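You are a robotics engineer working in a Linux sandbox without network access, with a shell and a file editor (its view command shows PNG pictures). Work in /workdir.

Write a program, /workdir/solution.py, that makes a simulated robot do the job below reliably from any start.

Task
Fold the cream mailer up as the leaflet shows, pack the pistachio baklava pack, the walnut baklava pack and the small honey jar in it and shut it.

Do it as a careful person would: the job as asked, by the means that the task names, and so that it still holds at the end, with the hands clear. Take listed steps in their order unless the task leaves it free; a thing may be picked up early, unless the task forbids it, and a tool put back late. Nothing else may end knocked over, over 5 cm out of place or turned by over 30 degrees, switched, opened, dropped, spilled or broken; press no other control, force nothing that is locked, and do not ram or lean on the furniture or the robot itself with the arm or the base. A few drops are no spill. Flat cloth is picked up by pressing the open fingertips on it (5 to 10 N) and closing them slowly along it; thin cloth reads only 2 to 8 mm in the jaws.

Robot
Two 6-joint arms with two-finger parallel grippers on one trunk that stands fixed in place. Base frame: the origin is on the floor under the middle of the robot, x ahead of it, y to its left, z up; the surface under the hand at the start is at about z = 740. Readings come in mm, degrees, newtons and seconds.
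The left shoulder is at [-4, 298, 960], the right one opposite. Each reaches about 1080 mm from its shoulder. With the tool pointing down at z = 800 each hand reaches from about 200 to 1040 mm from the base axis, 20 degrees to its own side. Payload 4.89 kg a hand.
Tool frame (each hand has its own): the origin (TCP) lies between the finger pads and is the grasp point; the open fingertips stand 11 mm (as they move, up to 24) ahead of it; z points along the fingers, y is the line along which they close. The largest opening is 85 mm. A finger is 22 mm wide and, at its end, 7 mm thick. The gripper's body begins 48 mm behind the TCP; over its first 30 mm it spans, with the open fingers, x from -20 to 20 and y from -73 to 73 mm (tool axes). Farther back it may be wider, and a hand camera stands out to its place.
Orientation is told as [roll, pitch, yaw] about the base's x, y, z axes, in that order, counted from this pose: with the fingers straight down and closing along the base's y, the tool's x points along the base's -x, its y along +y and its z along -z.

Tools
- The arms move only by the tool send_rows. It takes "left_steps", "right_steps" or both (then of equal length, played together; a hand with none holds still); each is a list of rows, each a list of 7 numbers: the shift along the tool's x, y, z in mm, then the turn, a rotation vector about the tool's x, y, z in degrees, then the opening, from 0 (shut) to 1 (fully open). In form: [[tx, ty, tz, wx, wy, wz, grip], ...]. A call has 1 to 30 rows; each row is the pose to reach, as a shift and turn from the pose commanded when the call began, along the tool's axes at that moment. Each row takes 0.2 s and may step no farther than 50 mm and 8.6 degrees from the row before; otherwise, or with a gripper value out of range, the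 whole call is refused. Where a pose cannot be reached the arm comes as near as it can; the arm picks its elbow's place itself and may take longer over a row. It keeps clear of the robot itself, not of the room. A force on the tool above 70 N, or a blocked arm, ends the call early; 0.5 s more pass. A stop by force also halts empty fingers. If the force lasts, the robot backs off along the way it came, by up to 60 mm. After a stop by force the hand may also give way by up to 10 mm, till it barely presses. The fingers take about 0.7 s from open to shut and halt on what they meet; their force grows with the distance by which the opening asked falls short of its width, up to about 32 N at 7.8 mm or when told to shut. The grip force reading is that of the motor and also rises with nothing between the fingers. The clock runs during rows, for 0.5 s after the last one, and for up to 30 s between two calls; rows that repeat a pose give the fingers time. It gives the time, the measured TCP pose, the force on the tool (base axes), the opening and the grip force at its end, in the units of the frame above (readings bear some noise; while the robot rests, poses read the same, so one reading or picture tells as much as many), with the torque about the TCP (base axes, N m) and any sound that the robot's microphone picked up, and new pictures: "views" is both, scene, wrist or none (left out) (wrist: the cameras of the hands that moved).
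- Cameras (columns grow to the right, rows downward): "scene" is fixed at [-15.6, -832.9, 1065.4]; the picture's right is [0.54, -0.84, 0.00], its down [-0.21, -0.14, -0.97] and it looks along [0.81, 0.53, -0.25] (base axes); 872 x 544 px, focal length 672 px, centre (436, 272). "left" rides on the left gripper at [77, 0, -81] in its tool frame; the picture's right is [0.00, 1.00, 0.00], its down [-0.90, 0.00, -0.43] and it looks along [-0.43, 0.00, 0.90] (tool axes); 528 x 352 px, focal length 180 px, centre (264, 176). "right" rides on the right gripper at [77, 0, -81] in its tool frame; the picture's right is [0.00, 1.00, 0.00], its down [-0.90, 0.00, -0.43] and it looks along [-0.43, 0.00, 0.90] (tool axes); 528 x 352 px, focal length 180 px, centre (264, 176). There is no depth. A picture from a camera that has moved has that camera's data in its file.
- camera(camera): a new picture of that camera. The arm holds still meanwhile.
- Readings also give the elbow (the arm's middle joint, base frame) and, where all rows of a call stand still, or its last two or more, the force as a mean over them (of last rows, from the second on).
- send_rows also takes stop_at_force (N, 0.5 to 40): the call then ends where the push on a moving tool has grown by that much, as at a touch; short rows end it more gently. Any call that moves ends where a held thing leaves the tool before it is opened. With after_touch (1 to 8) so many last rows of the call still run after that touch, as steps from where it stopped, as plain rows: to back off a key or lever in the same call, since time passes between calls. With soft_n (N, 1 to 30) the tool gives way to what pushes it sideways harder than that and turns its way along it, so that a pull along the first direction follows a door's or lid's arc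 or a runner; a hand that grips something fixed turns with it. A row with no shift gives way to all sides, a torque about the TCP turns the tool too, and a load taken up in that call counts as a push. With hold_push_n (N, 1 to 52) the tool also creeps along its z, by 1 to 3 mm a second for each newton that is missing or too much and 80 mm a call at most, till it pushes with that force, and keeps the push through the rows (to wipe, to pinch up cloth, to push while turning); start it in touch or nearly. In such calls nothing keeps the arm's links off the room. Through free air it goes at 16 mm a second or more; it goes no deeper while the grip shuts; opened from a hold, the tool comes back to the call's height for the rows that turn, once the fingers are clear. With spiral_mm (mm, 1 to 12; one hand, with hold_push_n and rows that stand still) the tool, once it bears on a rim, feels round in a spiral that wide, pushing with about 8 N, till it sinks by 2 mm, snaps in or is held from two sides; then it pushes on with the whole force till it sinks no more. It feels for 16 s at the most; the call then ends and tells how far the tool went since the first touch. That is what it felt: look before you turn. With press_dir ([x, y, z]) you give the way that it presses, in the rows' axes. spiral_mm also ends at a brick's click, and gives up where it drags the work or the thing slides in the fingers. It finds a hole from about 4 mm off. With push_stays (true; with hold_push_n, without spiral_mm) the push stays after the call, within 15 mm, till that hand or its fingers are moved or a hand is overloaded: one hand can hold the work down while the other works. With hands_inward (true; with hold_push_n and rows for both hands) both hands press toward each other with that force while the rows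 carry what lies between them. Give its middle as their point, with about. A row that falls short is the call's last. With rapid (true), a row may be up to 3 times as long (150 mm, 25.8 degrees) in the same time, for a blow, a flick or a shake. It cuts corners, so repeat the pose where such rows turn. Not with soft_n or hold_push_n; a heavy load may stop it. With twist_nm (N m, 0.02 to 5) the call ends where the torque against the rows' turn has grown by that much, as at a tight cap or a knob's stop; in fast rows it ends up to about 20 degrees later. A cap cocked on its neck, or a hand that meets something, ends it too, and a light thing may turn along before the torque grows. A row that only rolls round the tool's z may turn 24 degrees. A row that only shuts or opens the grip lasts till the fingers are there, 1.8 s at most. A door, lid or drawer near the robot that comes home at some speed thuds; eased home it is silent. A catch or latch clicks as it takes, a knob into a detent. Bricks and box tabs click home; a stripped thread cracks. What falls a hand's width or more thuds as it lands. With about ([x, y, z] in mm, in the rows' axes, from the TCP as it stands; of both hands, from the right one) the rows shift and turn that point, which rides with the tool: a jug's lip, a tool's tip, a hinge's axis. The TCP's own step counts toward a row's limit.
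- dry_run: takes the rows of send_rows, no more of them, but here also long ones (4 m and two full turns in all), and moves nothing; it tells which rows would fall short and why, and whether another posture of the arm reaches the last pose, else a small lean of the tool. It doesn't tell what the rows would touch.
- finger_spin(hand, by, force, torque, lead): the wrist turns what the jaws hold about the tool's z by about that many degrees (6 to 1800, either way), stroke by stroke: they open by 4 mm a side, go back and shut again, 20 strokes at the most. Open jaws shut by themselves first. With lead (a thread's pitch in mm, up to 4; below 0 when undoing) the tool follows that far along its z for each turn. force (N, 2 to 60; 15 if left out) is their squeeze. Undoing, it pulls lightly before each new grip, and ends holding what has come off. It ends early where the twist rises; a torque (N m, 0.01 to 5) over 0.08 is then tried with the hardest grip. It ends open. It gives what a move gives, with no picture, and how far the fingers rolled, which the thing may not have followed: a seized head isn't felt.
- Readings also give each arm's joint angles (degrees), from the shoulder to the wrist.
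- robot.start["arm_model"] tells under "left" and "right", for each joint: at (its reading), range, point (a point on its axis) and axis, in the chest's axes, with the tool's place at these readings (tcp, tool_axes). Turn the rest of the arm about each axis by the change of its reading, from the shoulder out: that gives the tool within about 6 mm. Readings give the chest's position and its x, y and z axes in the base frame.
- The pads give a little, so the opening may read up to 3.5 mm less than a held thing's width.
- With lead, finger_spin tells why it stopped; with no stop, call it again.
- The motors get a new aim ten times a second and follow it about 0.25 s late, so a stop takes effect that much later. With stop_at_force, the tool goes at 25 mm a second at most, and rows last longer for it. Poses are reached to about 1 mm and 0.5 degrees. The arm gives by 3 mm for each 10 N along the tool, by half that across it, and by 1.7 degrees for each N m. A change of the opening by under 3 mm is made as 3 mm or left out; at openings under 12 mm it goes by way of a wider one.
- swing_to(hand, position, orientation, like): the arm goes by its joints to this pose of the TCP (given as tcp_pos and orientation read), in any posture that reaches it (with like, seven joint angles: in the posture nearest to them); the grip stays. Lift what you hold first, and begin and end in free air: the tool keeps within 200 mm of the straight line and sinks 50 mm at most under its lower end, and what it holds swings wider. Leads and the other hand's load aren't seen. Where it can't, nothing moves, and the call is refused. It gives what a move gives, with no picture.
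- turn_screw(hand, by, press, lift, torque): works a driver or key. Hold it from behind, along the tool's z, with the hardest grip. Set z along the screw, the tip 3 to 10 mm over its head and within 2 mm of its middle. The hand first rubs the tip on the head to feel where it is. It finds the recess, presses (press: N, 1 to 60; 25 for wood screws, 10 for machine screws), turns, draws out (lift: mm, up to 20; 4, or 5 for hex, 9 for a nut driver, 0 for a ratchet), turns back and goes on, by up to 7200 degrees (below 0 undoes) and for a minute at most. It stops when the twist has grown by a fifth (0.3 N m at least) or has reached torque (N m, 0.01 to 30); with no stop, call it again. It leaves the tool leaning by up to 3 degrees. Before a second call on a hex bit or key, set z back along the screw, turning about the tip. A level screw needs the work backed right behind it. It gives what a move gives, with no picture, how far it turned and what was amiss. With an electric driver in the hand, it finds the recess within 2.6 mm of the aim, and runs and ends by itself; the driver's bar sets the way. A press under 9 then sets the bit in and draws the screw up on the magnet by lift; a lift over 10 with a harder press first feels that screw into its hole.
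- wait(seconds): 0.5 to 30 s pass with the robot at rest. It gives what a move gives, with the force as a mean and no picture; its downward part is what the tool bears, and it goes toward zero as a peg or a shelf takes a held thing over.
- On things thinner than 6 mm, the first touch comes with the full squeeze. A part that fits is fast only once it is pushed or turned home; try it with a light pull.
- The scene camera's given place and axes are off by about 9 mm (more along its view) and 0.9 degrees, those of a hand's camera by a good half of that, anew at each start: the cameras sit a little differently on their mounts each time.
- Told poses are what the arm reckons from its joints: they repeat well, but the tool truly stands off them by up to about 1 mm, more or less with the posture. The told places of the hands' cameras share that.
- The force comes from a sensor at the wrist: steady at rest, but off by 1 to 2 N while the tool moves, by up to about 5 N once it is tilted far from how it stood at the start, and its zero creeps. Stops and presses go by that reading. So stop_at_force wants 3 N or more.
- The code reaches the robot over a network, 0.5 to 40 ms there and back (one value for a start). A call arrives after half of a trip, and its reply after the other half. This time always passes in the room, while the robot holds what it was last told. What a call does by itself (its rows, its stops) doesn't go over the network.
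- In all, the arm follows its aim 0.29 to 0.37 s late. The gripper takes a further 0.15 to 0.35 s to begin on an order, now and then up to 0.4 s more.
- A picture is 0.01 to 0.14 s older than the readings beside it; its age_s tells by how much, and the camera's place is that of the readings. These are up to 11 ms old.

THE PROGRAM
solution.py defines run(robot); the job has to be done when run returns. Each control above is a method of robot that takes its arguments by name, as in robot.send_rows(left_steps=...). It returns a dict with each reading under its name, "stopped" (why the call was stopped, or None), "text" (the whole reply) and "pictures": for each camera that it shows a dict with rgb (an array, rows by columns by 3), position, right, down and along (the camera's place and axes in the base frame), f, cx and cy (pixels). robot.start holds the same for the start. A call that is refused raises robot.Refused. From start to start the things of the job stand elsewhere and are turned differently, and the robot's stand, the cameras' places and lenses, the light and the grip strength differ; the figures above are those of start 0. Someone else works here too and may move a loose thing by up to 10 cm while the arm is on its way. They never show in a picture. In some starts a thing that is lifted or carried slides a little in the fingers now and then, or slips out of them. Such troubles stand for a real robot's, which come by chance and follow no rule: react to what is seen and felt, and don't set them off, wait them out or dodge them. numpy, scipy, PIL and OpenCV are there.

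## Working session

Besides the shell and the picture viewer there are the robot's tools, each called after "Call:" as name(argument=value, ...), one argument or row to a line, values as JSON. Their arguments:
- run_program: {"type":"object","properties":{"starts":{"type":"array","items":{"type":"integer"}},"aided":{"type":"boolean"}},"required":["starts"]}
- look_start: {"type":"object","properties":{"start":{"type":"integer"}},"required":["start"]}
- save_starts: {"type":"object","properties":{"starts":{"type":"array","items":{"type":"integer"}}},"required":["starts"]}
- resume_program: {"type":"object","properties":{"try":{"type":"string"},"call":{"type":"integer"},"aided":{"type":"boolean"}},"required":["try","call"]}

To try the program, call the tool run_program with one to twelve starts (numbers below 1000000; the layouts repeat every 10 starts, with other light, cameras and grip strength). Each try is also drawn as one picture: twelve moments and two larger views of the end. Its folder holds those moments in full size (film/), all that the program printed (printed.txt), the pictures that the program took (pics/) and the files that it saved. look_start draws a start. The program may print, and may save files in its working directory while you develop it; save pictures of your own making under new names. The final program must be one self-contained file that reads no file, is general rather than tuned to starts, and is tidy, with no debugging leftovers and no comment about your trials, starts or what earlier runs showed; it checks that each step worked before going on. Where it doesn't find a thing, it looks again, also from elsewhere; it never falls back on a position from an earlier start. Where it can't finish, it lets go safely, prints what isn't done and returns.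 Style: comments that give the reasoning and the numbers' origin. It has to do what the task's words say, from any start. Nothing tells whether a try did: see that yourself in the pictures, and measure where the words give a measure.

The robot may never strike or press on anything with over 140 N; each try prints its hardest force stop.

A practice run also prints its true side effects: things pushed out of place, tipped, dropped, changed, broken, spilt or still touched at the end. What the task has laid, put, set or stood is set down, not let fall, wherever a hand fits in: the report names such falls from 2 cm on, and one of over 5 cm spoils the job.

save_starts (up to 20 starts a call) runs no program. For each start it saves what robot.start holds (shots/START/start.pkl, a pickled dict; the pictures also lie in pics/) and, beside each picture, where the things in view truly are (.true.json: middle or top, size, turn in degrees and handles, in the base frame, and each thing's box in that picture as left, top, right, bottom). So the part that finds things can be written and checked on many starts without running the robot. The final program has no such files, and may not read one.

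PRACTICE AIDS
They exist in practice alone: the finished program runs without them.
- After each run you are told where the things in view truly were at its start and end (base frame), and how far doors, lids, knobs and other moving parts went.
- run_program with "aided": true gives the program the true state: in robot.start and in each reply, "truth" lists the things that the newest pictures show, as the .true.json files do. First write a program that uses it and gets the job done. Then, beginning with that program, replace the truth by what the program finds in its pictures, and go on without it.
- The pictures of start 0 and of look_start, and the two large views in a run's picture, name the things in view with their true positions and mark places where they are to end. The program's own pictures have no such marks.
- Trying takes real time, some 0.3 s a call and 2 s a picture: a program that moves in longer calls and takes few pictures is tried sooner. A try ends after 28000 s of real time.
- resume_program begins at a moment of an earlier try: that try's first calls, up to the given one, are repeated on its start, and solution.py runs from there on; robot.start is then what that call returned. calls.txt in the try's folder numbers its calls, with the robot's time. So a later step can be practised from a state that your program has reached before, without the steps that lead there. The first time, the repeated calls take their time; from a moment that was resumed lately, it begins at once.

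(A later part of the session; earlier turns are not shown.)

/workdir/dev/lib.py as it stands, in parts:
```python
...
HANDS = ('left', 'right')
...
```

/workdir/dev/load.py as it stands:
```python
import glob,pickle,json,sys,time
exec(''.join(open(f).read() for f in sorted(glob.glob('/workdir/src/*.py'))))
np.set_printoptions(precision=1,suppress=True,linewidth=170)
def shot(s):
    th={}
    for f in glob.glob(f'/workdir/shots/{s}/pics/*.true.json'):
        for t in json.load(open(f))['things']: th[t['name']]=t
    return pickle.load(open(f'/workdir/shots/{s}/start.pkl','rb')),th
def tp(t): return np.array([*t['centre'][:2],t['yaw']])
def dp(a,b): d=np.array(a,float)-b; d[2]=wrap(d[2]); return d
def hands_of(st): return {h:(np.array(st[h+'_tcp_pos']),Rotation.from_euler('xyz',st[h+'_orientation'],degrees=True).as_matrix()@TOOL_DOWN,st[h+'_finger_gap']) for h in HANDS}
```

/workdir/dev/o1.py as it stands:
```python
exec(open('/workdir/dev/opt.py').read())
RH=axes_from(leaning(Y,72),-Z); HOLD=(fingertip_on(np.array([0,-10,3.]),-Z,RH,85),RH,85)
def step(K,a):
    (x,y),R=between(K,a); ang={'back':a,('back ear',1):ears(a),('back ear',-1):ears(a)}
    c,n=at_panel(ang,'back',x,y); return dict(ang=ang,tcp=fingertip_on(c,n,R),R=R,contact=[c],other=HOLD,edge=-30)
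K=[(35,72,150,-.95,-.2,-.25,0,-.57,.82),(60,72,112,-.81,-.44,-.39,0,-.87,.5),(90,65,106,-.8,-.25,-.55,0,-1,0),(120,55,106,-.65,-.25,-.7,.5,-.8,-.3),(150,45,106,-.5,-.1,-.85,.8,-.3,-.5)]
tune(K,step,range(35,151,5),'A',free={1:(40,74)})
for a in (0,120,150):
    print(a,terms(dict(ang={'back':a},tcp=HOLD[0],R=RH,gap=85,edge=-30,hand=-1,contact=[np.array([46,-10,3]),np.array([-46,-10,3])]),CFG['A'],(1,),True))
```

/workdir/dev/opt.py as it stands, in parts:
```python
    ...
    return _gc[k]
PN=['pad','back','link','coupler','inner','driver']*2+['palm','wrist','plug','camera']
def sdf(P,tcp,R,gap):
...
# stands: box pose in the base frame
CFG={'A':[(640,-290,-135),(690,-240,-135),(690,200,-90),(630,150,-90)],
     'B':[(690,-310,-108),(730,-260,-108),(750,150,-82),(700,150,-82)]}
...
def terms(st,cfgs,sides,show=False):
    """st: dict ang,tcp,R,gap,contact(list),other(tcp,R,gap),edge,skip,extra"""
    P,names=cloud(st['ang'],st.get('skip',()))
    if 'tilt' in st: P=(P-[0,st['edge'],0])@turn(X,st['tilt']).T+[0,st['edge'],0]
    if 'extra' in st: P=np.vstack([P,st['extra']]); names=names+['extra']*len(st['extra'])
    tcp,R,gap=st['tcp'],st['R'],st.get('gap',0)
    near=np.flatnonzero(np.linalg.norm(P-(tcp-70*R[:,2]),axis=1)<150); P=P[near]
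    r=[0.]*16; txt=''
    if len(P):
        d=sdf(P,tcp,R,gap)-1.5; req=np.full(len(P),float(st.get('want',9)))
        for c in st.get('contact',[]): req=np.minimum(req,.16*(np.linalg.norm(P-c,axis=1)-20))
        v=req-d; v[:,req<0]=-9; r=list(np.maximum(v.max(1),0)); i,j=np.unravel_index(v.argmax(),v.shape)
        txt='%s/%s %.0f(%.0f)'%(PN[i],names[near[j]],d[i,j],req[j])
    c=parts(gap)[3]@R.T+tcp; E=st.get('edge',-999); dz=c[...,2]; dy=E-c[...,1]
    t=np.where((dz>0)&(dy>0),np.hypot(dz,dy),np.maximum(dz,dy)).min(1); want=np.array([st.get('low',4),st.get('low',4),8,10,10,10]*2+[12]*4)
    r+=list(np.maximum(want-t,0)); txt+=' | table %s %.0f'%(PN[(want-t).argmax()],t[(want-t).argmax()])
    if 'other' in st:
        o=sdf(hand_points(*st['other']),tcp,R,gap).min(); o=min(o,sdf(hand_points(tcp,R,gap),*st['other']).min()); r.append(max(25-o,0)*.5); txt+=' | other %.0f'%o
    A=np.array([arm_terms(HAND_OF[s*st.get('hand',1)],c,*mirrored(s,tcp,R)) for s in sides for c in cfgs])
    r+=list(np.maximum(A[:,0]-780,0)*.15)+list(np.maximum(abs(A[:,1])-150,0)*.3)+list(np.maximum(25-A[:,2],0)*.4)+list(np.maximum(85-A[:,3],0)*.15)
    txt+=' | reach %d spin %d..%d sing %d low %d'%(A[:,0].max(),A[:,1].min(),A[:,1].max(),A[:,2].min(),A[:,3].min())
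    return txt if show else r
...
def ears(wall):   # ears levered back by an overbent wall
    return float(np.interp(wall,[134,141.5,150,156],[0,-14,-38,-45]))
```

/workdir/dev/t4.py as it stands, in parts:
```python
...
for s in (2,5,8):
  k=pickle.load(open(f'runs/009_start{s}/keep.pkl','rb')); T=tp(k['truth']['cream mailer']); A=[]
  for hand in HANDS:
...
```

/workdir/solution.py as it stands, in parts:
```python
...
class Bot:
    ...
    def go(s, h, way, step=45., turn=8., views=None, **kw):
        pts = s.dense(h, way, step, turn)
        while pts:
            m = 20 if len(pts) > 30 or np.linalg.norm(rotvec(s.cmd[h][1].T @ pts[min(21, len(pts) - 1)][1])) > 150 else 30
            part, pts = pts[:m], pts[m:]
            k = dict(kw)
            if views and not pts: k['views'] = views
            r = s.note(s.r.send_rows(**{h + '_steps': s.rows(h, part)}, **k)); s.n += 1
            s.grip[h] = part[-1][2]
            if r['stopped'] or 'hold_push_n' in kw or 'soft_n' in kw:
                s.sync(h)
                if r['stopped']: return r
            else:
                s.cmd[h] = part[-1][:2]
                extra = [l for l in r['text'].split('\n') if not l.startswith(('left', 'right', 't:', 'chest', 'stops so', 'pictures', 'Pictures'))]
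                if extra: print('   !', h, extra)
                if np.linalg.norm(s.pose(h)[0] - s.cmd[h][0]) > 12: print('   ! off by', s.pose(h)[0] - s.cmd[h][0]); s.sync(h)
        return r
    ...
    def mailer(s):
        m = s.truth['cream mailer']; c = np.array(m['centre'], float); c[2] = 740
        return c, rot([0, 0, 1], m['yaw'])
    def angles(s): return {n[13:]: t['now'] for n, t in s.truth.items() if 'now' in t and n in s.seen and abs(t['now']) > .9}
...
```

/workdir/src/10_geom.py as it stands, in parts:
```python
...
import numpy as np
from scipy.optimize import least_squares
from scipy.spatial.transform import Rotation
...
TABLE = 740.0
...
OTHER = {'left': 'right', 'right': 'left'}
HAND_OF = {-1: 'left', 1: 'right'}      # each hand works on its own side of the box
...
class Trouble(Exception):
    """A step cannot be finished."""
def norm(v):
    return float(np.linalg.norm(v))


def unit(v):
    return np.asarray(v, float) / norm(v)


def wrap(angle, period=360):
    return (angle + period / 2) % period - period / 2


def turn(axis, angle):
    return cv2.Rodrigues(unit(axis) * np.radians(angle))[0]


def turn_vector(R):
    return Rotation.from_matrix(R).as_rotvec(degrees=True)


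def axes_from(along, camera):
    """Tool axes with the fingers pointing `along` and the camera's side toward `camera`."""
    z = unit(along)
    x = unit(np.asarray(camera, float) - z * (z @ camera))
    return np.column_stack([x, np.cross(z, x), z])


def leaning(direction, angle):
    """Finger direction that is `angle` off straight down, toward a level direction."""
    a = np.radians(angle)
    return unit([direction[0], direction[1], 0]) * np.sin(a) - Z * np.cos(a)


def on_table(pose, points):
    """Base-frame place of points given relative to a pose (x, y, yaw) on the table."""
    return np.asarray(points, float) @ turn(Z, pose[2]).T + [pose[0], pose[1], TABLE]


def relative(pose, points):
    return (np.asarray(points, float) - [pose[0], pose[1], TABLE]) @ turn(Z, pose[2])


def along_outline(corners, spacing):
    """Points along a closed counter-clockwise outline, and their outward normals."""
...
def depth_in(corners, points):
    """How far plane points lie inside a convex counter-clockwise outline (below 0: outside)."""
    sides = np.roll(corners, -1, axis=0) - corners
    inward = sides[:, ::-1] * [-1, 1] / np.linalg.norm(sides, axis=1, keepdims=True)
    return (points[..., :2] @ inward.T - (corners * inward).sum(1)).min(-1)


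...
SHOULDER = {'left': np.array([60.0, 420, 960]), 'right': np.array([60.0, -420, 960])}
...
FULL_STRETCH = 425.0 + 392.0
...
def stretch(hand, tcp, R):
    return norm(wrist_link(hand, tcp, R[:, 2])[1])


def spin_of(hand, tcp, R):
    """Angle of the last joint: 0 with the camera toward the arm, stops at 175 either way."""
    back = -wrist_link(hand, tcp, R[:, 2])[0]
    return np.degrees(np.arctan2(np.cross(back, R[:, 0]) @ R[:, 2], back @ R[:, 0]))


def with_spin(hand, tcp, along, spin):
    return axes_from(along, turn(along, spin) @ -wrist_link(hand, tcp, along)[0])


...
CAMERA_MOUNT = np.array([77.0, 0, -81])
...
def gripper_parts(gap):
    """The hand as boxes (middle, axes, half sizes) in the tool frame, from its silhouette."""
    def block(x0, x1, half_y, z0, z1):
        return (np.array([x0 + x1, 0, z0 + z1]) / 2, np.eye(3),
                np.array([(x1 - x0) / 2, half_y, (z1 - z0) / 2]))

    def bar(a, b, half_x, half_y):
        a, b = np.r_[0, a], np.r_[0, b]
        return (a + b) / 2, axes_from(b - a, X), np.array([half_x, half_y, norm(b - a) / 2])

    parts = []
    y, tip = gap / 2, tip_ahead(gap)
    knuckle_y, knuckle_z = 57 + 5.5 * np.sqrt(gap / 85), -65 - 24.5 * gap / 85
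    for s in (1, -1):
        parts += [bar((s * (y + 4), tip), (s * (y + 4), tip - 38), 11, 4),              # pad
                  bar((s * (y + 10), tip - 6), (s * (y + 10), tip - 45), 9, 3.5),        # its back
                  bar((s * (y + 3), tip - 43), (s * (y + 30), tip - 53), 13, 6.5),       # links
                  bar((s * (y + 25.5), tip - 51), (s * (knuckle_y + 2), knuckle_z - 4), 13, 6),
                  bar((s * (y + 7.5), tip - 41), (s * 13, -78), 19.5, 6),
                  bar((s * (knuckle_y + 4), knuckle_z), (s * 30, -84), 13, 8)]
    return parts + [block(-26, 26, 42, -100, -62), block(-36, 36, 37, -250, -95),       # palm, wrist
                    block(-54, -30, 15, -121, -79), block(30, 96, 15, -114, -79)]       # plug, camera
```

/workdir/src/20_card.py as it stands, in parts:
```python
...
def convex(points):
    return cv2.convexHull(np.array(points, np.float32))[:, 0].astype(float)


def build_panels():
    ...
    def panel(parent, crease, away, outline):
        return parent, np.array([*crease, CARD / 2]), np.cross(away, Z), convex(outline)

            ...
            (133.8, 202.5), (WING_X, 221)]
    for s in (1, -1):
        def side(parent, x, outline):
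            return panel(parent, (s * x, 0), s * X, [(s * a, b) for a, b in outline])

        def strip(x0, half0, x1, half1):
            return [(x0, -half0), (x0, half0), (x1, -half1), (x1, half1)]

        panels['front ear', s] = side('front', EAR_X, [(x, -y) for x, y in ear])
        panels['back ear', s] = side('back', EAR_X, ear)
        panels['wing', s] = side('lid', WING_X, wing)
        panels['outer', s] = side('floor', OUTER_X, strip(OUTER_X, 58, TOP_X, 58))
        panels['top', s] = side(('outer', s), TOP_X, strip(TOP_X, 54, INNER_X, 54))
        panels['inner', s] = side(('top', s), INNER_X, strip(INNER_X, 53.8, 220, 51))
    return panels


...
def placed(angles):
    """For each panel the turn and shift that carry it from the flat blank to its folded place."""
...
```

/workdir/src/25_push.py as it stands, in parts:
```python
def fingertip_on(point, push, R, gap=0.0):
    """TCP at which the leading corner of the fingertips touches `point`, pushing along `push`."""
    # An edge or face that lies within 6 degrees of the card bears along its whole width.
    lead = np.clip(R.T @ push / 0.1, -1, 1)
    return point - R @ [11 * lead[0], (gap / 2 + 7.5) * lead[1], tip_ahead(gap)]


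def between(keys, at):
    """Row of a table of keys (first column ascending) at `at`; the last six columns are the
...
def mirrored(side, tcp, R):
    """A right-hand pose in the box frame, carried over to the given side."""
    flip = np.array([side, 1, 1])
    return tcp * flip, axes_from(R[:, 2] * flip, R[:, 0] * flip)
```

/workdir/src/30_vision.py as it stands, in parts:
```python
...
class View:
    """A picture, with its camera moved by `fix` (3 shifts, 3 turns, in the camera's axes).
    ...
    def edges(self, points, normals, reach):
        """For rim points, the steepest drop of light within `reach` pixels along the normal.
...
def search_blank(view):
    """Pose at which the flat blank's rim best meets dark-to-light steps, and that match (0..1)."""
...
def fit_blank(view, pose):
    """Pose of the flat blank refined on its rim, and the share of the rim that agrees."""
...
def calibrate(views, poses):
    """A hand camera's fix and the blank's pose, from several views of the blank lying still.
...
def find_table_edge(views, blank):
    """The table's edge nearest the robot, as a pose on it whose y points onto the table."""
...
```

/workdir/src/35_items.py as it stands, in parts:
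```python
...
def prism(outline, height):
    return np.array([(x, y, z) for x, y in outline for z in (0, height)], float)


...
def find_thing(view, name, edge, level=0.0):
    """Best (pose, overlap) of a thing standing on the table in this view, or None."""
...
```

View /workdir/view/sil.png

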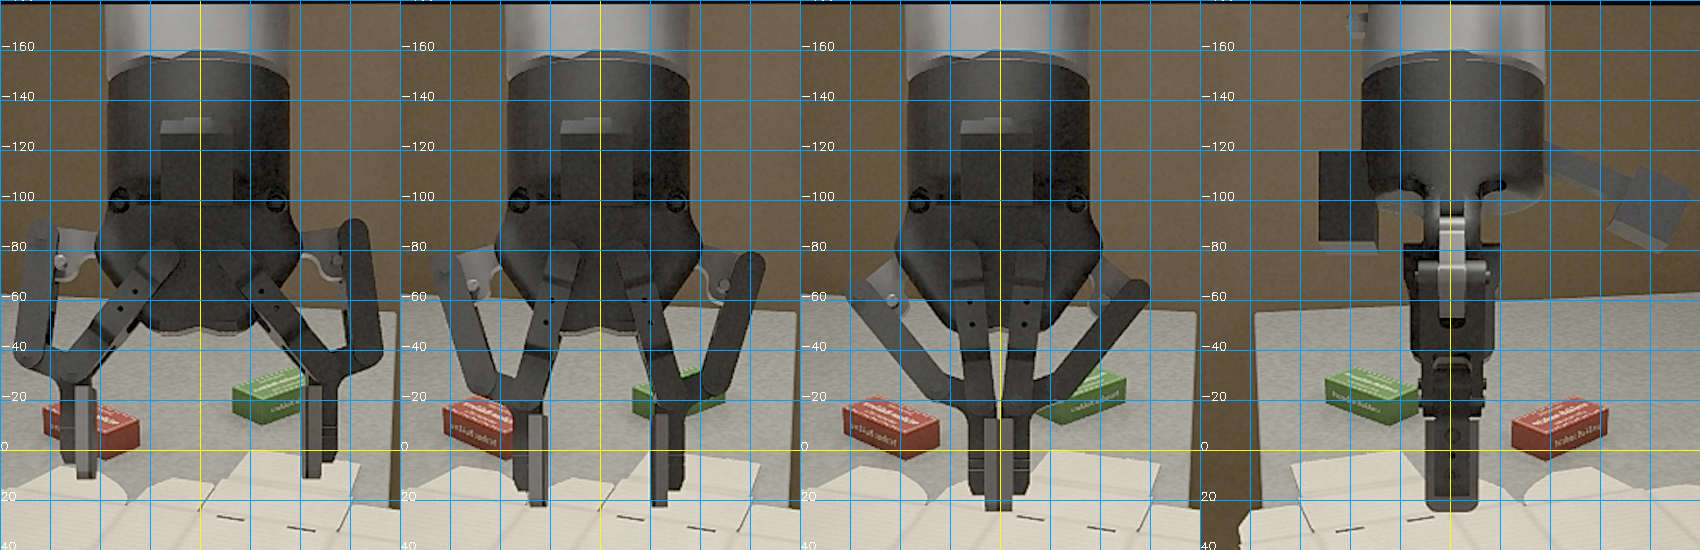

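```bash
cd /workdir; python3 - <<'E'
s=open('src/10_geom.py').read()
a=s.index("    return parts + [block(-26")
s=s[:a]+'''    tilted = turn(Y, -25)
    return parts + [block(-14, 14, 25, -65, -48), block(-15, 15, 42, -100, -62),        # palm
                    block(-36, 36, 36, -250, -100), block(-53, -29, 15, -121, -79),     # wrist, plug
                    (np.array([52.0, 0, -112]), tilted, np.array([22.0, 8, 6])),        # camera's arm
                    (np.array([80.0, 0, -96]), tilted, np.array([14.0, 15, 14]))]       # camera
'''
s=s.replace("(s * 13, -78), 19.5, 6)","(s * 13, -80), 18.5, 6)")
open('src/10_geom.py','w').write(s)
s=open('dev/opt.py').read()
s=s.replace("['palm','wrist','plug','camera']","['palm','palm2','wrist','plug','bracket','camera']").replace("+[12]*4","+[12]*6").replace("r=[0.]*16","r=[0.]*18")
s=s.replace("(690,200,-90),(630,150,-90)]","(690,130,-90),(630,200,-90)]")
s=s.replace("    if 'other' in st:","    if 'slope' in st: r.append(max(R[2,2]+np.sin(np.radians(st['slope'])),0)*200)\n    if 'other' in st:")
open('dev/opt.py','w').write(s)
s=open('dev/o1.py').read()
s=s.replace("('back ear',-1):ears(a)}","('back ear',-1):ears(a),('wing',1):np.interp(a,[50,75],[16,0])}").replace("edge=-30)\nK","edge=-30,slope=28)\nK").replace("[0,-10,3.]","[0,-14,3.]")
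s=s.replace("K=[(35,72,150,-.95,-.2,-.25,0,-.57,.82),(60,72,112,-.81,-.44,-.39,0,-.87,.5)","K=[(35,74,135,-.8,-.35,-.48,0,-.57,.82),(60,74,112,-.76,-.42,-.5,0,-.87,.5)")
open('dev/o1.py','w').write(s)
E
python3 dev/o1.py
```

```text
cost 572.0
    (35, 78, 135, -0.78, -0.45, -0.43, -0.24, -0.42, 0.87),
    (60, 75, 112, -0.78, -0.4, -0.48, -0.07, -0.71, 0.7),
    (90, 74, 106, -0.74, -0.47, -0.48, 0.48, -0.87, 0.12),
    (120, 62, 106, -0.66, -0.41, -0.63, 0.53, -0.85, -0.01),
    (150, 40, 106, -0.62, -0.37, -0.69, 0.49, -0.87, 0.03),
  40 inner/('wing', 1) 1(7) | table plug 37 | other 126 | reach 821 spin 30..41 sing 29 low 158
  50 inner/('wing', 1) 1(4) | table pad 33 | other 112 | reach 800 spin 24..36 sing 30 low 167
  60 inner/('wing', 1) 1(4) | table pad 33 | other 99 | reach 779 spin 19..31 sing 30 low 172
  70 inner/('wing', 1) 4(3) | table coupler 42 | other 91 | reach 780 spin 1..14 sing 30 low 176
  80 inner/('wing', 1) 7(3) | table coupler 33 | other 81 | reach 777 spin -16..-4 sing 31 low 172
  90 pad/('back ear', 1) 6(0) | table coupler 29 | other 74 | reach 777 spin -32..-21 sing 31 low 170
 100 pad/back 8(0) | table coupler 39 | other 65 | reach 765 spin -31..-18 sing 34 low 187
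 110 pad/back 10(-0) | table back 42 | other 56 | reach 752 spin -29..-16 sing 37 low 204
 120 pad/back 8(0) | table back 44 | other 47 | reach 739 spin -28..-14 sing 39 low 218
 130 pad/back 14(-0) | table back 40 | other 37 | reach 732 spin -25..-10 sing 41 low 219
 140 pad/back 15(-0) | table back 34 | other 29 | reach 726 spin -21..-6 sing 42 low 218
 150 coupler/('back ear', 1) 10(9) | table pad 27 | other 22 | reach 722 spin -18..-2 sing 43 low 216
0 inner/floor 5(4) | table pad 3 | reach 661 spin -6..3 sing 69 low -3
120 inner/floor 5(4) | table pad 3 | reach 661 spin -6..3 sing 69 low -3
150 plug/lid -10(9) | table pad 3 | reach 661 spin -6..3 sing 69 low -3
```

```bash
cd /workdir; sed -i "s/np.interp(a,\[50,75\],\[16,0\])/np.interp(a,[40,55,75],[24,16,0])/; s/leaning(Y,72)/leaning(Y,77)/; s/\[0,-14,3.\]/[0,-16,3.]/" dev/o1.py; python3 dev/o1.py | cut -c1-130 | grep -v "^ *1[0-3]0 "
cat > src/40_arms.py <<'E'


# ---------------------------------------------------------------- moving

def blend(hand, start, end, stride, degrees=8.0):
    """Poses from `start` to `end`, `stride` mm and `degrees` apart at most.

    The finger direction and the last joint are blended, so that joint never meets its stop.
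    """
    (p0, R0), (p1, R1) = start, end
    spins = spin_of(hand, p0, R0), spin_of(hand, p1, R1)
    change = turn_vector(R0.T @ R1)
    count = int(max(1, np.ceil(norm(p1 - p0) / stride), np.ceil(norm(change) / degrees)))
    while True:
        poses = []
        for u in np.arange(1, count + 1) / count:
            p = p0 + (p1 - p0) * u
            if norm(change) < 20 and abs(spins[1] - spins[0]) < 90:
                poses.append((p, R0 @ cv2.Rodrigues(np.radians(change) * u)[0]))
            else:
                along = unit(R0[:, 2] + (R1[:, 2] - R0[:, 2]) * u)
                poses.append((p, with_spin(hand, p, along, spins[0] + (spins[1] - spins[0]) * u)))
        turns = [norm(turn_vector(a[1].T @ b[1])) for a, b in zip([start] + poses, poses)]
        if max(turns) <= 8.3 or count > 200:        # a row may turn 8.6 degrees
            return poses
        count += 1 + count // 8


def distance_to_hand(points, tcp, R, gap):
    """Least distance from the points to the hand."""
    local = (points - tcp) @ R
    local = local[np.linalg.norm(local - [0, 0, -100], axis=1) < 230]
    least = 80.0
    for middle, axes, half in gripper_parts(gap) if len(local) else ():
        beyond = np.maximum(abs((local - middle) @ axes) - half, 0)
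        least = min(least, np.sqrt((beyond ** 2).sum(1).min()))
    return least


def hand_points(tcp, R, gap):
    """Points on the hand: the corners of its parts and the thirds of their long edges."""
    spots = np.vstack([BOX_CORNERS, BOX_CORNERS * [1, 1, 1 / 3]])
    return tcp + np.vstack([m + (spots * half) @ axes.T for m, axes, half in gripper_parts(gap)]) @ R.T


class Arms:
    """The robot's controls in terms of base-frame poses (TCP, axes) and openings in mm."""

    def __init__(self, robot):
        self.robot = robot
        self.readings = dict(robot.start)
        self.aim = {hand: self.pose(hand) for hand in HANDS}
        self.opening = {hand: min(self.gap(hand), 85.0) for hand in HANDS}
        self.fix = {camera: np.zeros(6) for camera in (*HANDS, 'scene')}

    def take(self, reply):
        self.readings.update({k: v for k, v in reply.items() if v is not None})
        return reply

    def pose(self, hand):
        tilt = Rotation.from_euler('xyz', self.readings[hand + '_orientation'], degrees=True)
        return np.array(self.readings[hand + '_tcp_pos'], float), tilt.as_matrix() @ TOOL_DOWN

    def gap(self, hand):
        return float(self.readings[hand + '_finger_gap'])

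    def force(self, hand):
        return np.array(self.readings[hand + '_ft_force'], float)

    def view(self, camera, picture=None):
        if picture is None:
            picture = self.take(self.robot.camera(camera=camera))['pictures'][camera]
        hands = {hand: (*self.pose(hand), self.gap(hand)) for hand in HANDS}
        return View(camera, picture, hands, self.fix[camera])

    def move(self, hand, way, stride=20.0, rest=0, **options):
        """Go through poses (TCP, axes[, opening]), `stride` mm a row, then stay for `rest` rows."""
        steps, here, opening = [], self.aim[hand], self.opening[hand]
        for tcp, R, *asked in way:
            part = blend(hand, here, (tcp, R), stride)
            openings = np.linspace(opening, asked[0] if asked else opening, len(part) + 1)[1:]
            steps += [(*pose, g) for pose, g in zip(part, openings)]
            here, opening = (tcp, R), openings[-1]
        steps += [(*here, opening)] * rest
        while steps:
            p0, R0 = self.aim[hand]
            # A turn vector is only clear below 180 degrees, so a long turn takes two calls.
            count = next((i for i, s in enumerate(steps[:30]) if norm(turn_vector(R0.T @ s[1])) > 160), 30)
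            part, steps = steps[:count], steps[count:]
            rows = [np.r_[R0.T @ (p - p0), turn_vector(R0.T @ R), np.clip(g / 85, 0, 1)].tolist()
                    for p, R, g in part]
            reply = self.take(self.robot.send_rows(**{hand + '_steps': rows}, **options))
            self.aim[hand], self.opening[hand] = part[-1][:2], part[-1][2]
            if reply['stopped'] or 'hold_push_n' in options:
                self.aim[hand] = self.pose(hand)
            if reply['stopped']:
                break
        return reply

    def fly(self, hand, way, stride=45.0, rest=1):
        """Move through free air, where the pose reached is the best reckoning of the aim."""
        reply = self.move(hand, way, stride, rest)
        self.aim[hand] = self.pose(hand)
        return reply

    def grip(self, hand, opening):
        return self.move(hand, [(*self.aim[hand], opening)])

    def shift(self, hand, by, stride=20.0):
        tcp, R = self.aim[hand]
        return self.fly(hand, [(tcp + by, R)], stride)

    def press(self, hand, newtons):
        """From just above the work, press down and keep pressing while the other hand moves."""
        down = (self.aim[hand][1].T @ -Z).tolist()
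        return self.move(hand, [], rest=7, hold_push_n=newtons, press_dir=down, push_stays=True)
E
```

```text
cost 169.3
    (35, 77, 135, -0.81, -0.37, -0.46, -0.31, -0.39, 0.87),
    (60, 75, 112, -0.78, -0.41, -0.47, -0.1, -0.66, 0.74),
    (90, 74, 106, -0.74, -0.46, -0.49, 0.31, -0.88, 0.36),
    (120, 55, 106, -0.59, -0.39, -0.7, 0.45, -0.89, 0.11),
    (150, 42, 106, -0.51, -0.33, -0.8, 0.53, -0.85, 0.01),
  40 inner/('wing', 1) 1(4) | table pad 29 | other 130 | reach 797 spin 39..51 sing 29 low 162
  50 inner/('wing', 1) 3(5) | table pad 32 | other 116 | reach 790 spin 30..42 sing 29 low 167
  60 inner/('wing', 1) 2(4) | table pad 32 | other 102 | reach 783 spin 21..34 sing 30 low 169
  70 inner/('wing', 1) 4(3) | table pad 37 | other 94 | reach 782 spin 9..21 sing 30 low 174
  80 inner/('wing', 1) 7(4) | table coupler 43 | other 86 | reach 779 spin -2..9 sing 31 low 179
  90 pad/lid 6(0) | table coupler 42 | other 78 | reach 775 spin -14..-1 sing 32 low 183
 140 pad/back 8(0) | table pad 33 | other 32 | reach 730 spin -16..-1 sing 50 low 242
 150 pad/lid 8(0) | table pad 27 | other 24 | reach 724 spin -17..-1 sing 52 low 243
0 inner/front 2(4) | table pad 3 | reach 669 spin -5..2 sing 69 low -26
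150 plug/lid -1(9) | table pad 3 | reach 669 spin -5..2 sing 69 low -26
```

```bash
cd /workdir; cat > src/45_moves.py <<'E'


# ---------------------------------------------------------------- the folds, as hand poses
# All are given for the right hand in the box frame and mirrored for the left. The finger and
# camera directions in the tables come from a search for the widest clearance between the
# hand's boxes and the card, within both arms' reach.
#
# A crease springs back by 0.455 of its bend plus 4 degrees, and by 63 degrees at most
# (measured by bending and letting go). To stay upright it has to be bent to about 150.

EDGE_Y = -32.0      # the table's edge under the blank: the front wall and a strip hang over it


def rest_angle(peak):
    return max(0.545 * peak - 4.3, peak - 63.3, 0.0)


def on_panel(angles, name, x, y):
    """A point of a panel's outer face (as placed in the flat blank), and the way into the card."""
    R, t = placed(angles)[name]
    return R @ [x, y, 0] + t, R[:, 2]


def pushing(keys, name, angle, angles=None):
    """Hand pose that holds a panel at `angle`; keys: (angle, x, y, fingers, camera)."""
    (x, y), R = between(keys, angle)
    return fingertip_on(*on_panel({**(angles or {}), name: angle}, name, x, y), R), R


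# The hand slips under the lid's corner like a spatula and works in toward the wall itself, so
# that the lid's own crease stays fresh.
BACK_KEYS = [(35, 77, 135, -0.81, -0.37, -0.46, -0.31, -0.39, 0.87),
             (60, 75, 112, -0.78, -0.41, -0.47, -0.10, -0.66, 0.74),
             (90, 74, 106, -0.74, -0.46, -0.49, 0.31, -0.88, 0.36),
             (120, 55, 106, -0.59, -0.39, -0.70, 0.45, -0.89, 0.11),
             (150, 42, 106, -0.51, -0.33, -0.80, 0.53, -0.85, 0.01)]
LOW_HAND = axes_from(leaning(Y, 76), -Z)    # flat enough to stay under the overbent lid


def low_hold(y, height=0.0):
    return fingertip_on(np.array([0, y, CARD + height]), -Z, LOW_HAND, 85), LOW_HAND


def see_saw(edge_y, tilt):
    """The low hand pressing the overhang down, so that the blank tips up about the table's edge."""
    point = np.array([0, edge_y, 0]) + turn(X, tilt) @ [0, -35, CARD]
    return fingertip_on(point, -Z, LOW_HAND, 85), LOW_HAND
E
cat > src/50_scene.py <<'E'


# ---------------------------------------------------------------- knowing the scene, getting about

def panel_points(corners):
    low, high = corners.min(0), corners.max(0)
    grid = np.stack(np.meshgrid(*(np.arange(a + 5, b, 10) for a, b in zip(low, high))), -1).reshape(-1, 2)
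    points = np.vstack([corners, along_outline(corners, 6)[0], grid[depth_in(corners, grid) > 3]])
    return np.c_[points, np.full(len(points), CARD / 2)]


PANEL_POINTS = {name: panel_points(panel[3]) for name, panel in PANELS.items()}


def card_points(angles):
    frames = placed(angles)
    return np.vstack([points @ frames[name][0].T + frames[name][1] for name, points in PANEL_POINTS.items()])


def thing_points(name, pose):
    shape = THINGS[name][0]
    rim = along_outline(convex(shape[:, :2]), 8)[0]
    return on_table(pose, prism(np.vstack([rim, rim / 2]), shape[:, 2].max()))


class Scene:
    """What is known of the table, the mailer and the things, and how the hands get about in it."""

    def __init__(self, robot):
        self.arms = Arms(robot)
        self.box = None         # the mailer's pose
        self.angles = {}        # its creases; none listed lie flat
        self.edge = None        # a pose on the table's edge
        self.things = {}        # name: pose

    def in_base(self, side, tcp, R, box=None):
        """Base-frame pose of a right-hand pose in the box frame, mirrored to `side`."""
        box = self.box if box is None else box
        tcp, R = mirrored(side, tcp, R)
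        return on_table(box, tcp), turn(Z, box[2]) @ R

    def obstacles(self, hand):
        other = OTHER[hand]
        points = [hand_points(*self.arms.pose(other), self.arms.opening[other])]
        if self.box is not None:
            points.append(on_table(self.box, card_points(self.angles)))
        return np.vstack(points + [thing_points(*item) for item in self.things.items()])

    def clearance(self, hand, pose, gap, obstacles):
        """Room round the hand at a pose; below 0 where the arm cannot reach it."""
        points = hand_points(*pose, gap)
        over = points[:, 2] - TABLE
        if self.edge is not None:
            over = np.maximum(over, -relative(self.edge, points)[:, 1])
        return min(distance_to_hand(obstacles, *pose, gap), over.min(),
                   4 * (FULL_STRETCH - 3 - stretch(hand, *pose)))

    def travel(self, hand, tcp, R, gap):
        """Take a hand to a pose by the shortest of some detours that keeps it clear."""
        arms, obstacles = self.arms, self.obstacles(hand)
        start, end = arms.aim[hand], (tcp, R)
        gaps = {arms.opening[hand], gap}

        def room(poses):
            return min(self.clearance(hand, pose, g, obstacles) for pose in poses for g in gaps)

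        def eased(pose, up, back):
            homeward = unit((SHOULDER[hand] - pose[0]) * [1, 1, 0])
            return pose[0] + up * Z + back * homeward, pose[1]

        wanted = min(25, room([start, end]) - 2)
        best = (-1e9, None)
        for up, back in ((0, 0), (50, 0), (30, 60), (110, 30), (60, 140), (190, 70), (150, 200), (280, 130)):
            corners = [eased(start, up, back), eased(end, up, back), end] if up else [end]
            poses = [p for a, b in zip([start] + corners, corners) for p in blend(hand, a, b, 18)]
            best = max(best, (room(poses), corners), key=lambda b: b[0])
            if best[0] >= wanted:
                break
        if best[0] < min(wanted, 2):
            raise Trouble(f'the {hand} hand finds no free way')
        way = [(*corner, gap) for corner in best[1]]
        for _ in range(2):
            arms.fly(hand, way, rest=2)
            if norm(arms.pose(hand)[0] - tcp) < 3:
                return
            way = way[-1:]
        raise Trouble(f'the {hand} hand does not get where it should')

    def look(self, hand, target, distance=330, tilt=0, spin=0):
        """A hand camera's view of a point, in the part of the picture that the fingers leave free."""
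        toward = unit([-0.27, 0, 1])
        while True:
            tcp = target + 250 * Z
            for _ in range(3):
                R = with_spin(hand, tcp, leaning(target - SHOULDER[hand], tilt), spin)
                tcp = target - R @ (CAMERA_MOUNT + distance * toward)
            if stretch(hand, tcp, R) < FULL_STRETCH - 30 or tilt > 55:
                break
            tilt += 4
        self.travel(hand, tcp, R, 85)
        return self.arms.view(hand)

    def park(self, hand):
        """Out of the other hand's way: short of the box, to the arm's own side and high up."""
        middle = on_table(self.box, np.zeros(3))
        ahead = unit((middle - SHOULDER[hand]) * [1, 1, 0])
        outward = np.cross(Z, ahead) * np.sign(SHOULDER[hand][1])
        tcp = middle - 250 * ahead + 110 * outward + 290 * Z
        self.travel(hand, tcp, with_spin(hand, tcp, leaning(ahead, 10), 0), 85)

    def near_hand(self, point):
        return min(HANDS, key=lambda hand: norm(point[:2] - SHOULDER[hand][:2]))

    # ------------------------------------------------------------ the first survey

    def spot_blank(self):
        """A rough pose of the flat blank: from the pictures at hand, else by looking about."""
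        views = [self.arms.view(c, p) for c, p in self.arms.robot.start['pictures'].items()]
        spots = [np.array([x, y, TABLE]) for x in (700, 900) for y in (0, -350, 350)]
        while True:
            pose, match = max(map(search_blank, views), key=lambda found: found[1])
            if match > 0.42:        # clutter alone matches up to 0.35
                return pose
            if not spots:
                raise Trouble('the flat mailer is not to be seen')
            spot = spots.pop(0)
            views = [self.look(self.near_hand(spot), spot, 430)]

    def see_blank(self, hand, distance=380, spin=0):
        """Look at the flat blank and note its pose; gives the view."""
        for attempt in range(4):
            view = self.look(hand, on_table(self.box, 60 * Y), distance + 25 * attempt, 0, spin - 30 * attempt)
            pose, agreed = fit_blank(view, self.box)
            if agreed < 0.6:
                pose, agreed = fit_blank(view, search_blank(view)[0])
            if agreed > 0.4:
                self.box = pose
                return view
        raise Trouble('the flat mailer is lost from sight')

    def survey(self):
        """Find the blank, true both hand cameras up on it, then find the edge and the things."""
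        self.box = self.spot_blank()
        near = self.near_hand(self.box)
        seen = []
        for hand in (OTHER[near], near):
            self.park(OTHER[hand])
            for _ in range(3):      # views that disagree mean that the blank was moved meanwhile
                views, poses = [], []
                for distance, spin in ((340, -65), (400, 0), (340, 65)):
                    views.append(self.see_blank(hand, distance, spin))
                    poses.append(self.box)
                fix, pose, misfit = calibrate(views, poses)
                if misfit < 0.45:
                    break
            else:
                raise Trouble(f'the {hand} camera gives no steady view of the mailer')
            self.arms.fix[hand], self.box = fix, pose
            seen += views
        self.edge = find_table_edge(seen, self.box)
        if self.edge is None:
            raise Trouble("the table's edge is not to be seen")
        for name in THINGS:
            self.find(name, seen)

    def find(self, name, views=()):
        """Note a thing's pose: from the given views, else by looking along the table."""
        here = relative(self.edge, on_table(self.box, np.zeros(3)))[0]
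        first = 1 if name == JAR else -1
        spots = [on_table(self.edge, [here + side * x, y, 0])
                 for x, y in ((300, 150), (330, 330), (480, 150)) for side in (first, -first)]
        if name in self.things:
            spots.insert(0, on_table(self.things.pop(name), np.zeros(3)))
        while True:
            fits = [f for f in (find_thing(view, name, self.edge) for view in views) if f]
            if fits:
                self.things[name] = max(fits, key=lambda f: f[1])[0]
                return self.things[name]
            if not spots:
                raise Trouble(f'the {name} is not to be seen')
            spot = spots.pop(0)
            hand = self.near_hand(spot)
            self.park(OTHER[hand])
            views = [self.look(hand, spot, 330, 15)]
E
cat > src/60_job.py <<'E'


# ---------------------------------------------------------------- the job

class Job(Scene):
    """The leaflet's steps, the packing and the shutting."""

    side = 1    # the side from which the back wall is raised; the other hand faces the front

    def work(self, side, poses, gap=0, stride=12.0, **options):
        """Lead a hand through right-hand poses in the box frame, mirrored to its `side`."""
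        return self.arms.move(HAND_OF[side], [(*self.in_base(side, *p[:2]), p[2] if len(p) > 2 else gap)
                                              for p in poses], stride, **options)

    def approach(self, side, pose, offset, gap=0):
        """Travel to a stand-off `offset` (box frame) from a pose."""
        self.travel(HAND_OF[side], *self.in_base(side, pose[0] + offset, pose[1]), gap)

    def leave(self, side, offset):
        self.arms.shift(HAND_OF[side], turn(Z, self.box[2]) @ (np.array(offset) * [side, 1, 1]))

    def edge_y(self, x=0.0):
        """Where the table's edge passes under the box frame's line at x."""
        a, b = relative(self.box, on_table(self.edge, [[0, 0, 0], [100, 0, 0]]))
        return a[1] + (x - a[0]) * (b[1] - a[1]) / (b[0] - a[0])

    # ------------------------------------------------------------ to the table's edge

    def slide_room(self, target):
        """Least room between the things and the card while it slides straight to `target`."""
        change = np.r_[target[:2] - self.box[:2], wrap(target[2] - self.box[2])]
        card = cKDTree(card_points(self.angles)[:, :2])
        return {name: min(card.query(relative(self.box + u * change, thing_points(name, pose))[:, :2])[0].min()
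                          for u in np.linspace(0.15, 1, 10))
                for name, pose in self.things.items()}

    def edge_place(self):
        """Pose at the table's edge, and side, that leave the arms most reach and the things most room."""
        here = relative(self.edge, on_table(self.box, np.zeros(3)))[0]
        things = np.vstack([thing_points(*item) for item in self.things.items()])
        options = []
        for shift in range(-200, 201, 10):
            target = np.r_[on_table(self.edge, [here + shift, -EDGE_Y, 0])[:2], self.edge[2]]
            room = min(self.slide_room(target).values())
            for side in (1, -1):
                poses = [(s, self.in_base(s, *pose, target)) for s, pose in edge_poses(side)]
                spare = min(FULL_STRETCH - stretch(HAND_OF[s], *pose) for s, pose in poses)
                free = min(distance_to_hand(things, *pose, 0) for _, pose in poses)
                margins = np.array([spare / 2, room, free])
                options.append((min(margins.min(), 25) + 0.05 * margins.clip(None, 40).sum() - 0.005 * abs(shift),
                                target, side, margins))
        return max(options, key=lambda o: o[0])[1:]

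    def slide_blank(self, target):
        """Slide the flat blank under both fingertips, which turn it as well."""
        hand = self.near_hand(target)
        self.park(OTHER[hand])
        change = np.r_[target[:2] - self.box[:2], wrap(target[2] - self.box[2])]
        # Both fingertips must bear, so the hand leans only about their line, across the floor.
        R = axes_from(leaning(Y, 8), -Y)
        tcp = fingertip_on(np.array([0, 15, CARD + 1]), -Z, R, 85)
        self.travel(hand, *self.in_base(1, tcp + 30 * Z, R), 85)
        self.arms.fly(hand, [self.in_base(1, tcp, R)], 15)
        self.arms.press(hand, 10)
        sunk = np.array([0, 0, self.arms.aim[hand][0][2] - TABLE - tcp[2]])
        way = [self.in_base(1, tcp + sunk, R, self.box + u * change) for u in np.linspace(0, 1, 9)[1:]]
        self.arms.move(hand, way, 8, rest=2, hold_push_n=10, press_dir=(R.T @ -Z).tolist())
        self.arms.shift(hand, 40 * Z)
        self.box = target
        self.see_blank(hand)

    def bring_to_edge(self):
        """Flat card gives a finger no hold, so its front is slid out over the table's edge."""
        target, self.side, margins = self.edge_place()
        print('place', target, self.side, margins)
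        for _ in range(4):
            self.slide_blank(target)
            print('slid', self.box - target, self.edge_y(-135), self.edge_y(135))
            if max(abs(self.edge_y(x) - EDGE_Y) for x in (-135, 135)) < 4.5:
                return
        raise Trouble("the mailer is not at the table's edge")

    # ------------------------------------------------------------ step 2: back and front wall

    def raise_back_wall(self):
        side, arms = self.side, self.arms
        edge = self.edge_y()
        start = pushing(BACK_KEYS, 'back', 28)
        self.approach(side, start, [110, 10, 45])
        self.approach(-side, see_saw(edge, 0), [0, -10, 25], 85)
        self.work(-side, [see_saw(edge, tilt) for tilt in (-3, 5, 12, 19, 26, 31, 35)], 85, 6, rest=2)
        self.note('tipped')
        self.work(side, [(start[0] + [45, 5, 0], start[1]), start], rest=1)
        self.note('under')
        self.work(-side, [see_saw(edge, tilt) for tilt in (28, 20, 12, 4)] + [low_hold(edge - 30, 25)], 85, 6)
        self.note('let go')
        self.work(-side, [low_hold(edge + 16, 25), low_hold(edge + 16, 0)], 85, 8)
        arms.press(HAND_OF[-side], 30)
        self.note('held')
        for a, b in ((32, 60), (60, 90), (90, 150)):
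            self.work(side, [pushing(BACK_KEYS, 'back', a) for a in np.linspace(a, b, 8)], rest=2)
            self.note('at %d' % b)
        self.work(side, [pushing(BACK_KEYS, 'back', a) for a in np.linspace(146, 72, 12)], rest=1)
        self.note('rest')
        self.leave(side, [90, 30, 60])
        self.leave(-side, [0, -30, 30])
        self.angles['back'] = 86


def edge_poses(side):
    """(hand's side, pose) for the most stretched and lowest poses at the table's edge."""
    return [(side, pushing(BACK_KEYS, 'back', a)) for a in (28, 45, 70)] + [(-side, low_hold(-16))]
E
sed -i 's/^from scipy.optimize import least_squares/from scipy.optimize import least_squares\nfrom scipy.spatial import cKDTree/' src/10_geom.py
cat > dev/hooks.py <<'E'


# ======== dev hooks
import pickle
np.set_printoptions(precision=1, suppress=True, linewidth=200)
TRUTH = {}; SEEN = set(); KEEP = []
_take = Arms.take
def take(self, reply):
    if reply.get('truth'):
        SEEN.clear()
        for t in reply['truth']: TRUTH[t['name']] = t; SEEN.add(t['name'])
    extra = [l for l in reply.get('text', '').split('\n') if l and not l.startswith(('left', 'right', 't:', 'chest', 'stops so', 'age', 'pict'))]
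    if extra and 'push' not in ' '.join(extra)[:60]: print('   !', ' / '.join(extra)[:230])
    return _take(self, reply)
Arms.take = take
def key_of(n):
    w = n[13:].split(); s = {'left': -1, 'right': 1}.get(w[0])
    if s: return {'front ear': 'front ear', 'back ear': 'back ear', 'outer wall': 'outer', 'wall top': 'top', 'inner wall': 'inner', 'lid wing': 'wing'}[' '.join(w[1:])], s
    return w[0]
def short(k): return k if isinstance(k, str) else ''.join(w[0] for w in k[0].split()) + 'LR'[k[1] > 0]
def true_angles(seen=True): return {key_of(n): t['now'] for n, t in TRUTH.items() if 'now' in t and (n in SEEN or not seen)}
def true_box():
    m = TRUTH['cream mailer']; return np.array([*m['centre'][:2], m['yaw']], float)
def note(self, tag, cam='scene'):
    F = {h: (self.arms.force(h) @ turn(Z, self.box[2])).round(1).tolist() for h in HANDS}
    self.arms.view(cam)
    if not TRUTH: return print(tag, F)
    d = true_box() - self.box; d[2] = wrap(d[2]); d[:2] = d[:2] @ turn(Z, self.box[2])[:2, :2]
    print(tag, 'L', F['left'], 'R', F['right'], 'box', d if 'cream mailer' in SEEN else '?', 'tilt', TRUTH['cream mailer'].get('tilt'),
          ' '.join('%s=%.0f' % (short(k), a) for k, a in true_angles().items() if abs(a) > 1.4))
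Job.note = note
def state(job): return repr({'box': job.box.round(2).tolist(), 'angles': job.angles, 'edge': job.edge.round(2).tolist(), 'side': job.side, 'things': {n: p.round(1).tolist() for n, p in job.things.items()}, 'fix': {h: f.round(2).tolist() for h, f in job.arms.fix.items()}, 'opening': {h: float(g) for h, g in job.arms.opening.items()}})
def mark(job, tag):
    job.arms.take(job.arms.robot.wait(seconds=.5)); open('marks.txt', 'a').write('%s|%.1f|%s\n' % (tag, job.arms.readings['t'], state(job)))
def restore(job, S):
    job.box = np.array(S['box']); job.angles = S['angles']; job.edge = np.array(S['edge']); job.side = S['side']
    job.things = {n: np.array(p) for n, p in S['things'].items()}; job.arms.fix = {h: np.array(f) for h, f in S['fix'].items()}; job.arms.opening = S['opening']
def run(robot):
    job = Job(robot)
    if RESUME: restore(job, RESUME)
    for step in STEPS:
        try: exec(step, globals(), {'j': job})
        except Trouble as e: print('TROUBLE', step, e); break
        mark(job, step)
    if KEEP: pickle.dump(KEEP, open('keep.pkl', 'wb'))
E
cat > dev/mk.py <<'E'
"""mk.py [run:mark] step... -> solution.py (dev build); prints the call to resume from"""
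import sys,glob,re
a=sys.argv[1:]; S='None'
if re.match(r'\d+_start\d+:',a[0]):
    run,tag=a.pop(0).split(':',1); L=[l.split('|') for l in open(f'/workdir/runs/{run}/marks.txt') if tag in l.split('|')[0]][-1]; S=L[2].strip()
    c=[l.split() for l in open(f'/workdir/runs/{run}/calls.txt') if 'wait' in l]; print('resume',run,'call',min(c,key=lambda w:abs(float(w[1])-float(L[1])))[0])
src=''.join(open(f).read() for f in sorted(glob.glob('/workdir/src/*.py')))
out=src+open('/workdir/dev/hooks.py').read()+open('/workdir/dev/extra.py').read()+'\nRESUME = %s\nSTEPS = %r\n'%(S.replace('np.float64',''),[s if '(' in s else 'j.%s()'%s for s in a])
compile(out,'solution.py','exec'); open('/workdir/solution.py','w').write(out)
E
echo > dev/extra.py; python3 dev/mk.py survey "print(j.box,j.edge,j.things)" bring_to_edge raise_back_wall
```

```text
(no output)
```

Call:
run_program(
  starts=[8],
  aided=true,
)

```text
start 8: the program ran to its end; ended at 83 s after 48 calls; force stops 0; side effects: none; picture: runs/012_start8/film.png
truly, at the start (base frame, mm): cream mailer middle [699.0, -322.0, 741.0], turned -126.0 degrees; pistachio baklava pack middle [934.0, -87.0, 754.0], turned -95.0 degrees; cream mailer inside top [702.0, -324.0, 743.0], turned -126.0 degrees; walnut baklava pack middle [978.0, -278.0, 754.0], turned -11.0 degrees; small honey jar middle [618.0, -639.0, 756.0], turned -164.0 degrees; cream mailer right front ear middle [562.0, -365.0, 741.0], turned to -0.0 degrees (shut 90.0, open 0.0); cream mailer right inner wall middle [587.0, -477.0, 741.0], turned to 0.0 degrees (shut 90.0, open 0.0); cream mailer right wall top middle [607.0, -450.0, 741.0], turned to 0.0 degrees (shut 90.0, open 0.0); cream mailer right outer wall middle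 [626.0, -422.0, 741.0], turned to -0.0 degrees (shut 90.0, open 0.0); cream mailer left front ear middle [697.0, -178.0, 741.0], turned to -0.0 degrees (shut 90.0, open 0.0); cream mailer front wall middle [629.0, -271.0, 741.0], turned to 0.0 degrees (shut 90.0, open 0.0); cream mailer right back ear middle [701.0, -465.0, 741.0], turned to 0.0 degrees (shut 90.0, open 0.0); cream mailer left wall top middle [791.0, -194.0, 741.0], turned to 0.0 degrees (shut 90.0, open 0.0); cream mailer left inner wall middle [811.0, -167.0, 741.0], turned to 0.0 degrees (shut 90.0, open 0.0); cream mailer left outer wall middle [772.0, -221.0, 741.0], turned to -0.0 degrees (shut 90.0, open 0.0)
truly, at the end (base frame, mm): cream mailer middle [631.0, -280.0, 742.0], turned -132.0 degrees; pistachio baklava pack middle [934.0, -87.0, 754.0], turned -95.0 degrees; cream mailer inside top [634.0, -283.0, 743.0], turned -132.0 degrees; walnut baklava pack middle [978.0, -278.0, 754.0], turned -11.0 degrees; small honey jar middle [618.0, -639.0, 756.0], turned -164.0 degrees; cream mailer back wall middle [696.0, -338.0, 741.0], turned to 0.0 degrees (shut 90.0, open 0.0); cream mailer right back ear middle [618.0, -423.0, 742.0], turned to 0.0 degrees (shut 90.0, open 0.0); cream mailer right outer wall middle [548.0, -373.0, 742.0], turned to 0.1 degrees (shut 90.0, open 0.0); cream mailer front wall middle [566.0, -222.0, 742.0], turned to 0.1 degrees (shut 90.0, open 0.0); cream mailer lid middle [760.0, -395.0, 742.0], turned to 0.0 degrees (shut 90.0, open 0.0); cream mailer left back ear middle [771.0, -251.0, 742.0], turned to 0.0 degrees (shut 90.0, open 0.0); cream mailer left outer wall middle [713.0, -187.0, 742.0], turned to 0.3 degrees (shut 90.0, open 0.0); cream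 mailer right wall top middle [526.0, -398.0, 742.0], turned to -0.0 degrees (shut 90.0, open 0.0); cream mailer left front ear middle [643.0, -137.0, 742.0], turned to 0.0 degrees (shut 90.0, open 0.0); cream mailer right lid wing middle [691.0, -473.0, 742.0], turned to 0.0 degrees (shut 90.0, open 0.0); cream mailer right front ear middle [491.0, -309.0, 742.0], turned to 0.0 degrees (shut 90.0, open 0.0)
truly, parts that move: cream mailer right front ear turns from 90 (shut) to 0 (open) degrees: -0 at the start, -0 to -0 on the way, 0 at the end; cream mailer right inner wall turns from 90 (shut) to 0 (open) degrees: 0 at the start, 0 to 0 on the way, 0 at the end; cream mailer right wall top turns from 90 (shut) to 0 (open) degrees: 0 at the start, 0 to 0 on the way, -0 at the end; cream mailer right outer wall turns from 90 (shut) to 0 (open) degrees: -0 at the start, -0 to 0.1 on the way, 0.1 at the end; cream mailer left front ear turns from 90 (shut) to 0 (open) degrees: -0 at the start, -0 to -0 on the way, 0 at the end; cream mailer front wall turns from 90 (shut) to 0 (open) degrees: 0 at the start, 0 to 0.1 on the way, 0.1 at the end; cream mailer right back ear turns from 90 (shut) to 0 (open) degrees: 0 at the start, 0 to 0 on the way, 0 at the end; cream mailer left wall top turns from 90 (shut) to 0 (open) degrees: 0 at the start, 0 to 0 on the way, -0 at the end
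   ! taken
   ! taken
   ! taken
   ! taken
   ! taken
   ! taken
[ 699.6 -321.7 -126. ] [ 621.2 -244.  -135.1] {'pistachio baklava pack': array([936.4, -86.1,  84.8]), 'walnut baklava pack': array([ 980.2, -277. ,  169.5]), 'small honey jar': array([ 620.5, -642.6,    0. ])}
place [ 630.1 -280.3 -135.1] 1 [81.4 35.6 46.9]
   ! taken
slid [ 7.  -0.3  4.1] -27.633613289651137 -46.91411230260209
   ! taken
slid [3.7 0.7 3.4] -26.17486890617139 -42.129688901957564
   ! taken
slid [2.2 0.2 3.3] -25.703431133133346 -41.11694419535875
   ! taken
slid [ 1.3 -0.1  3.3] -25.30999718924354 -40.77461708359636
TROUBLE j.bring_to_edge() the mailer is not at the table's edge
```

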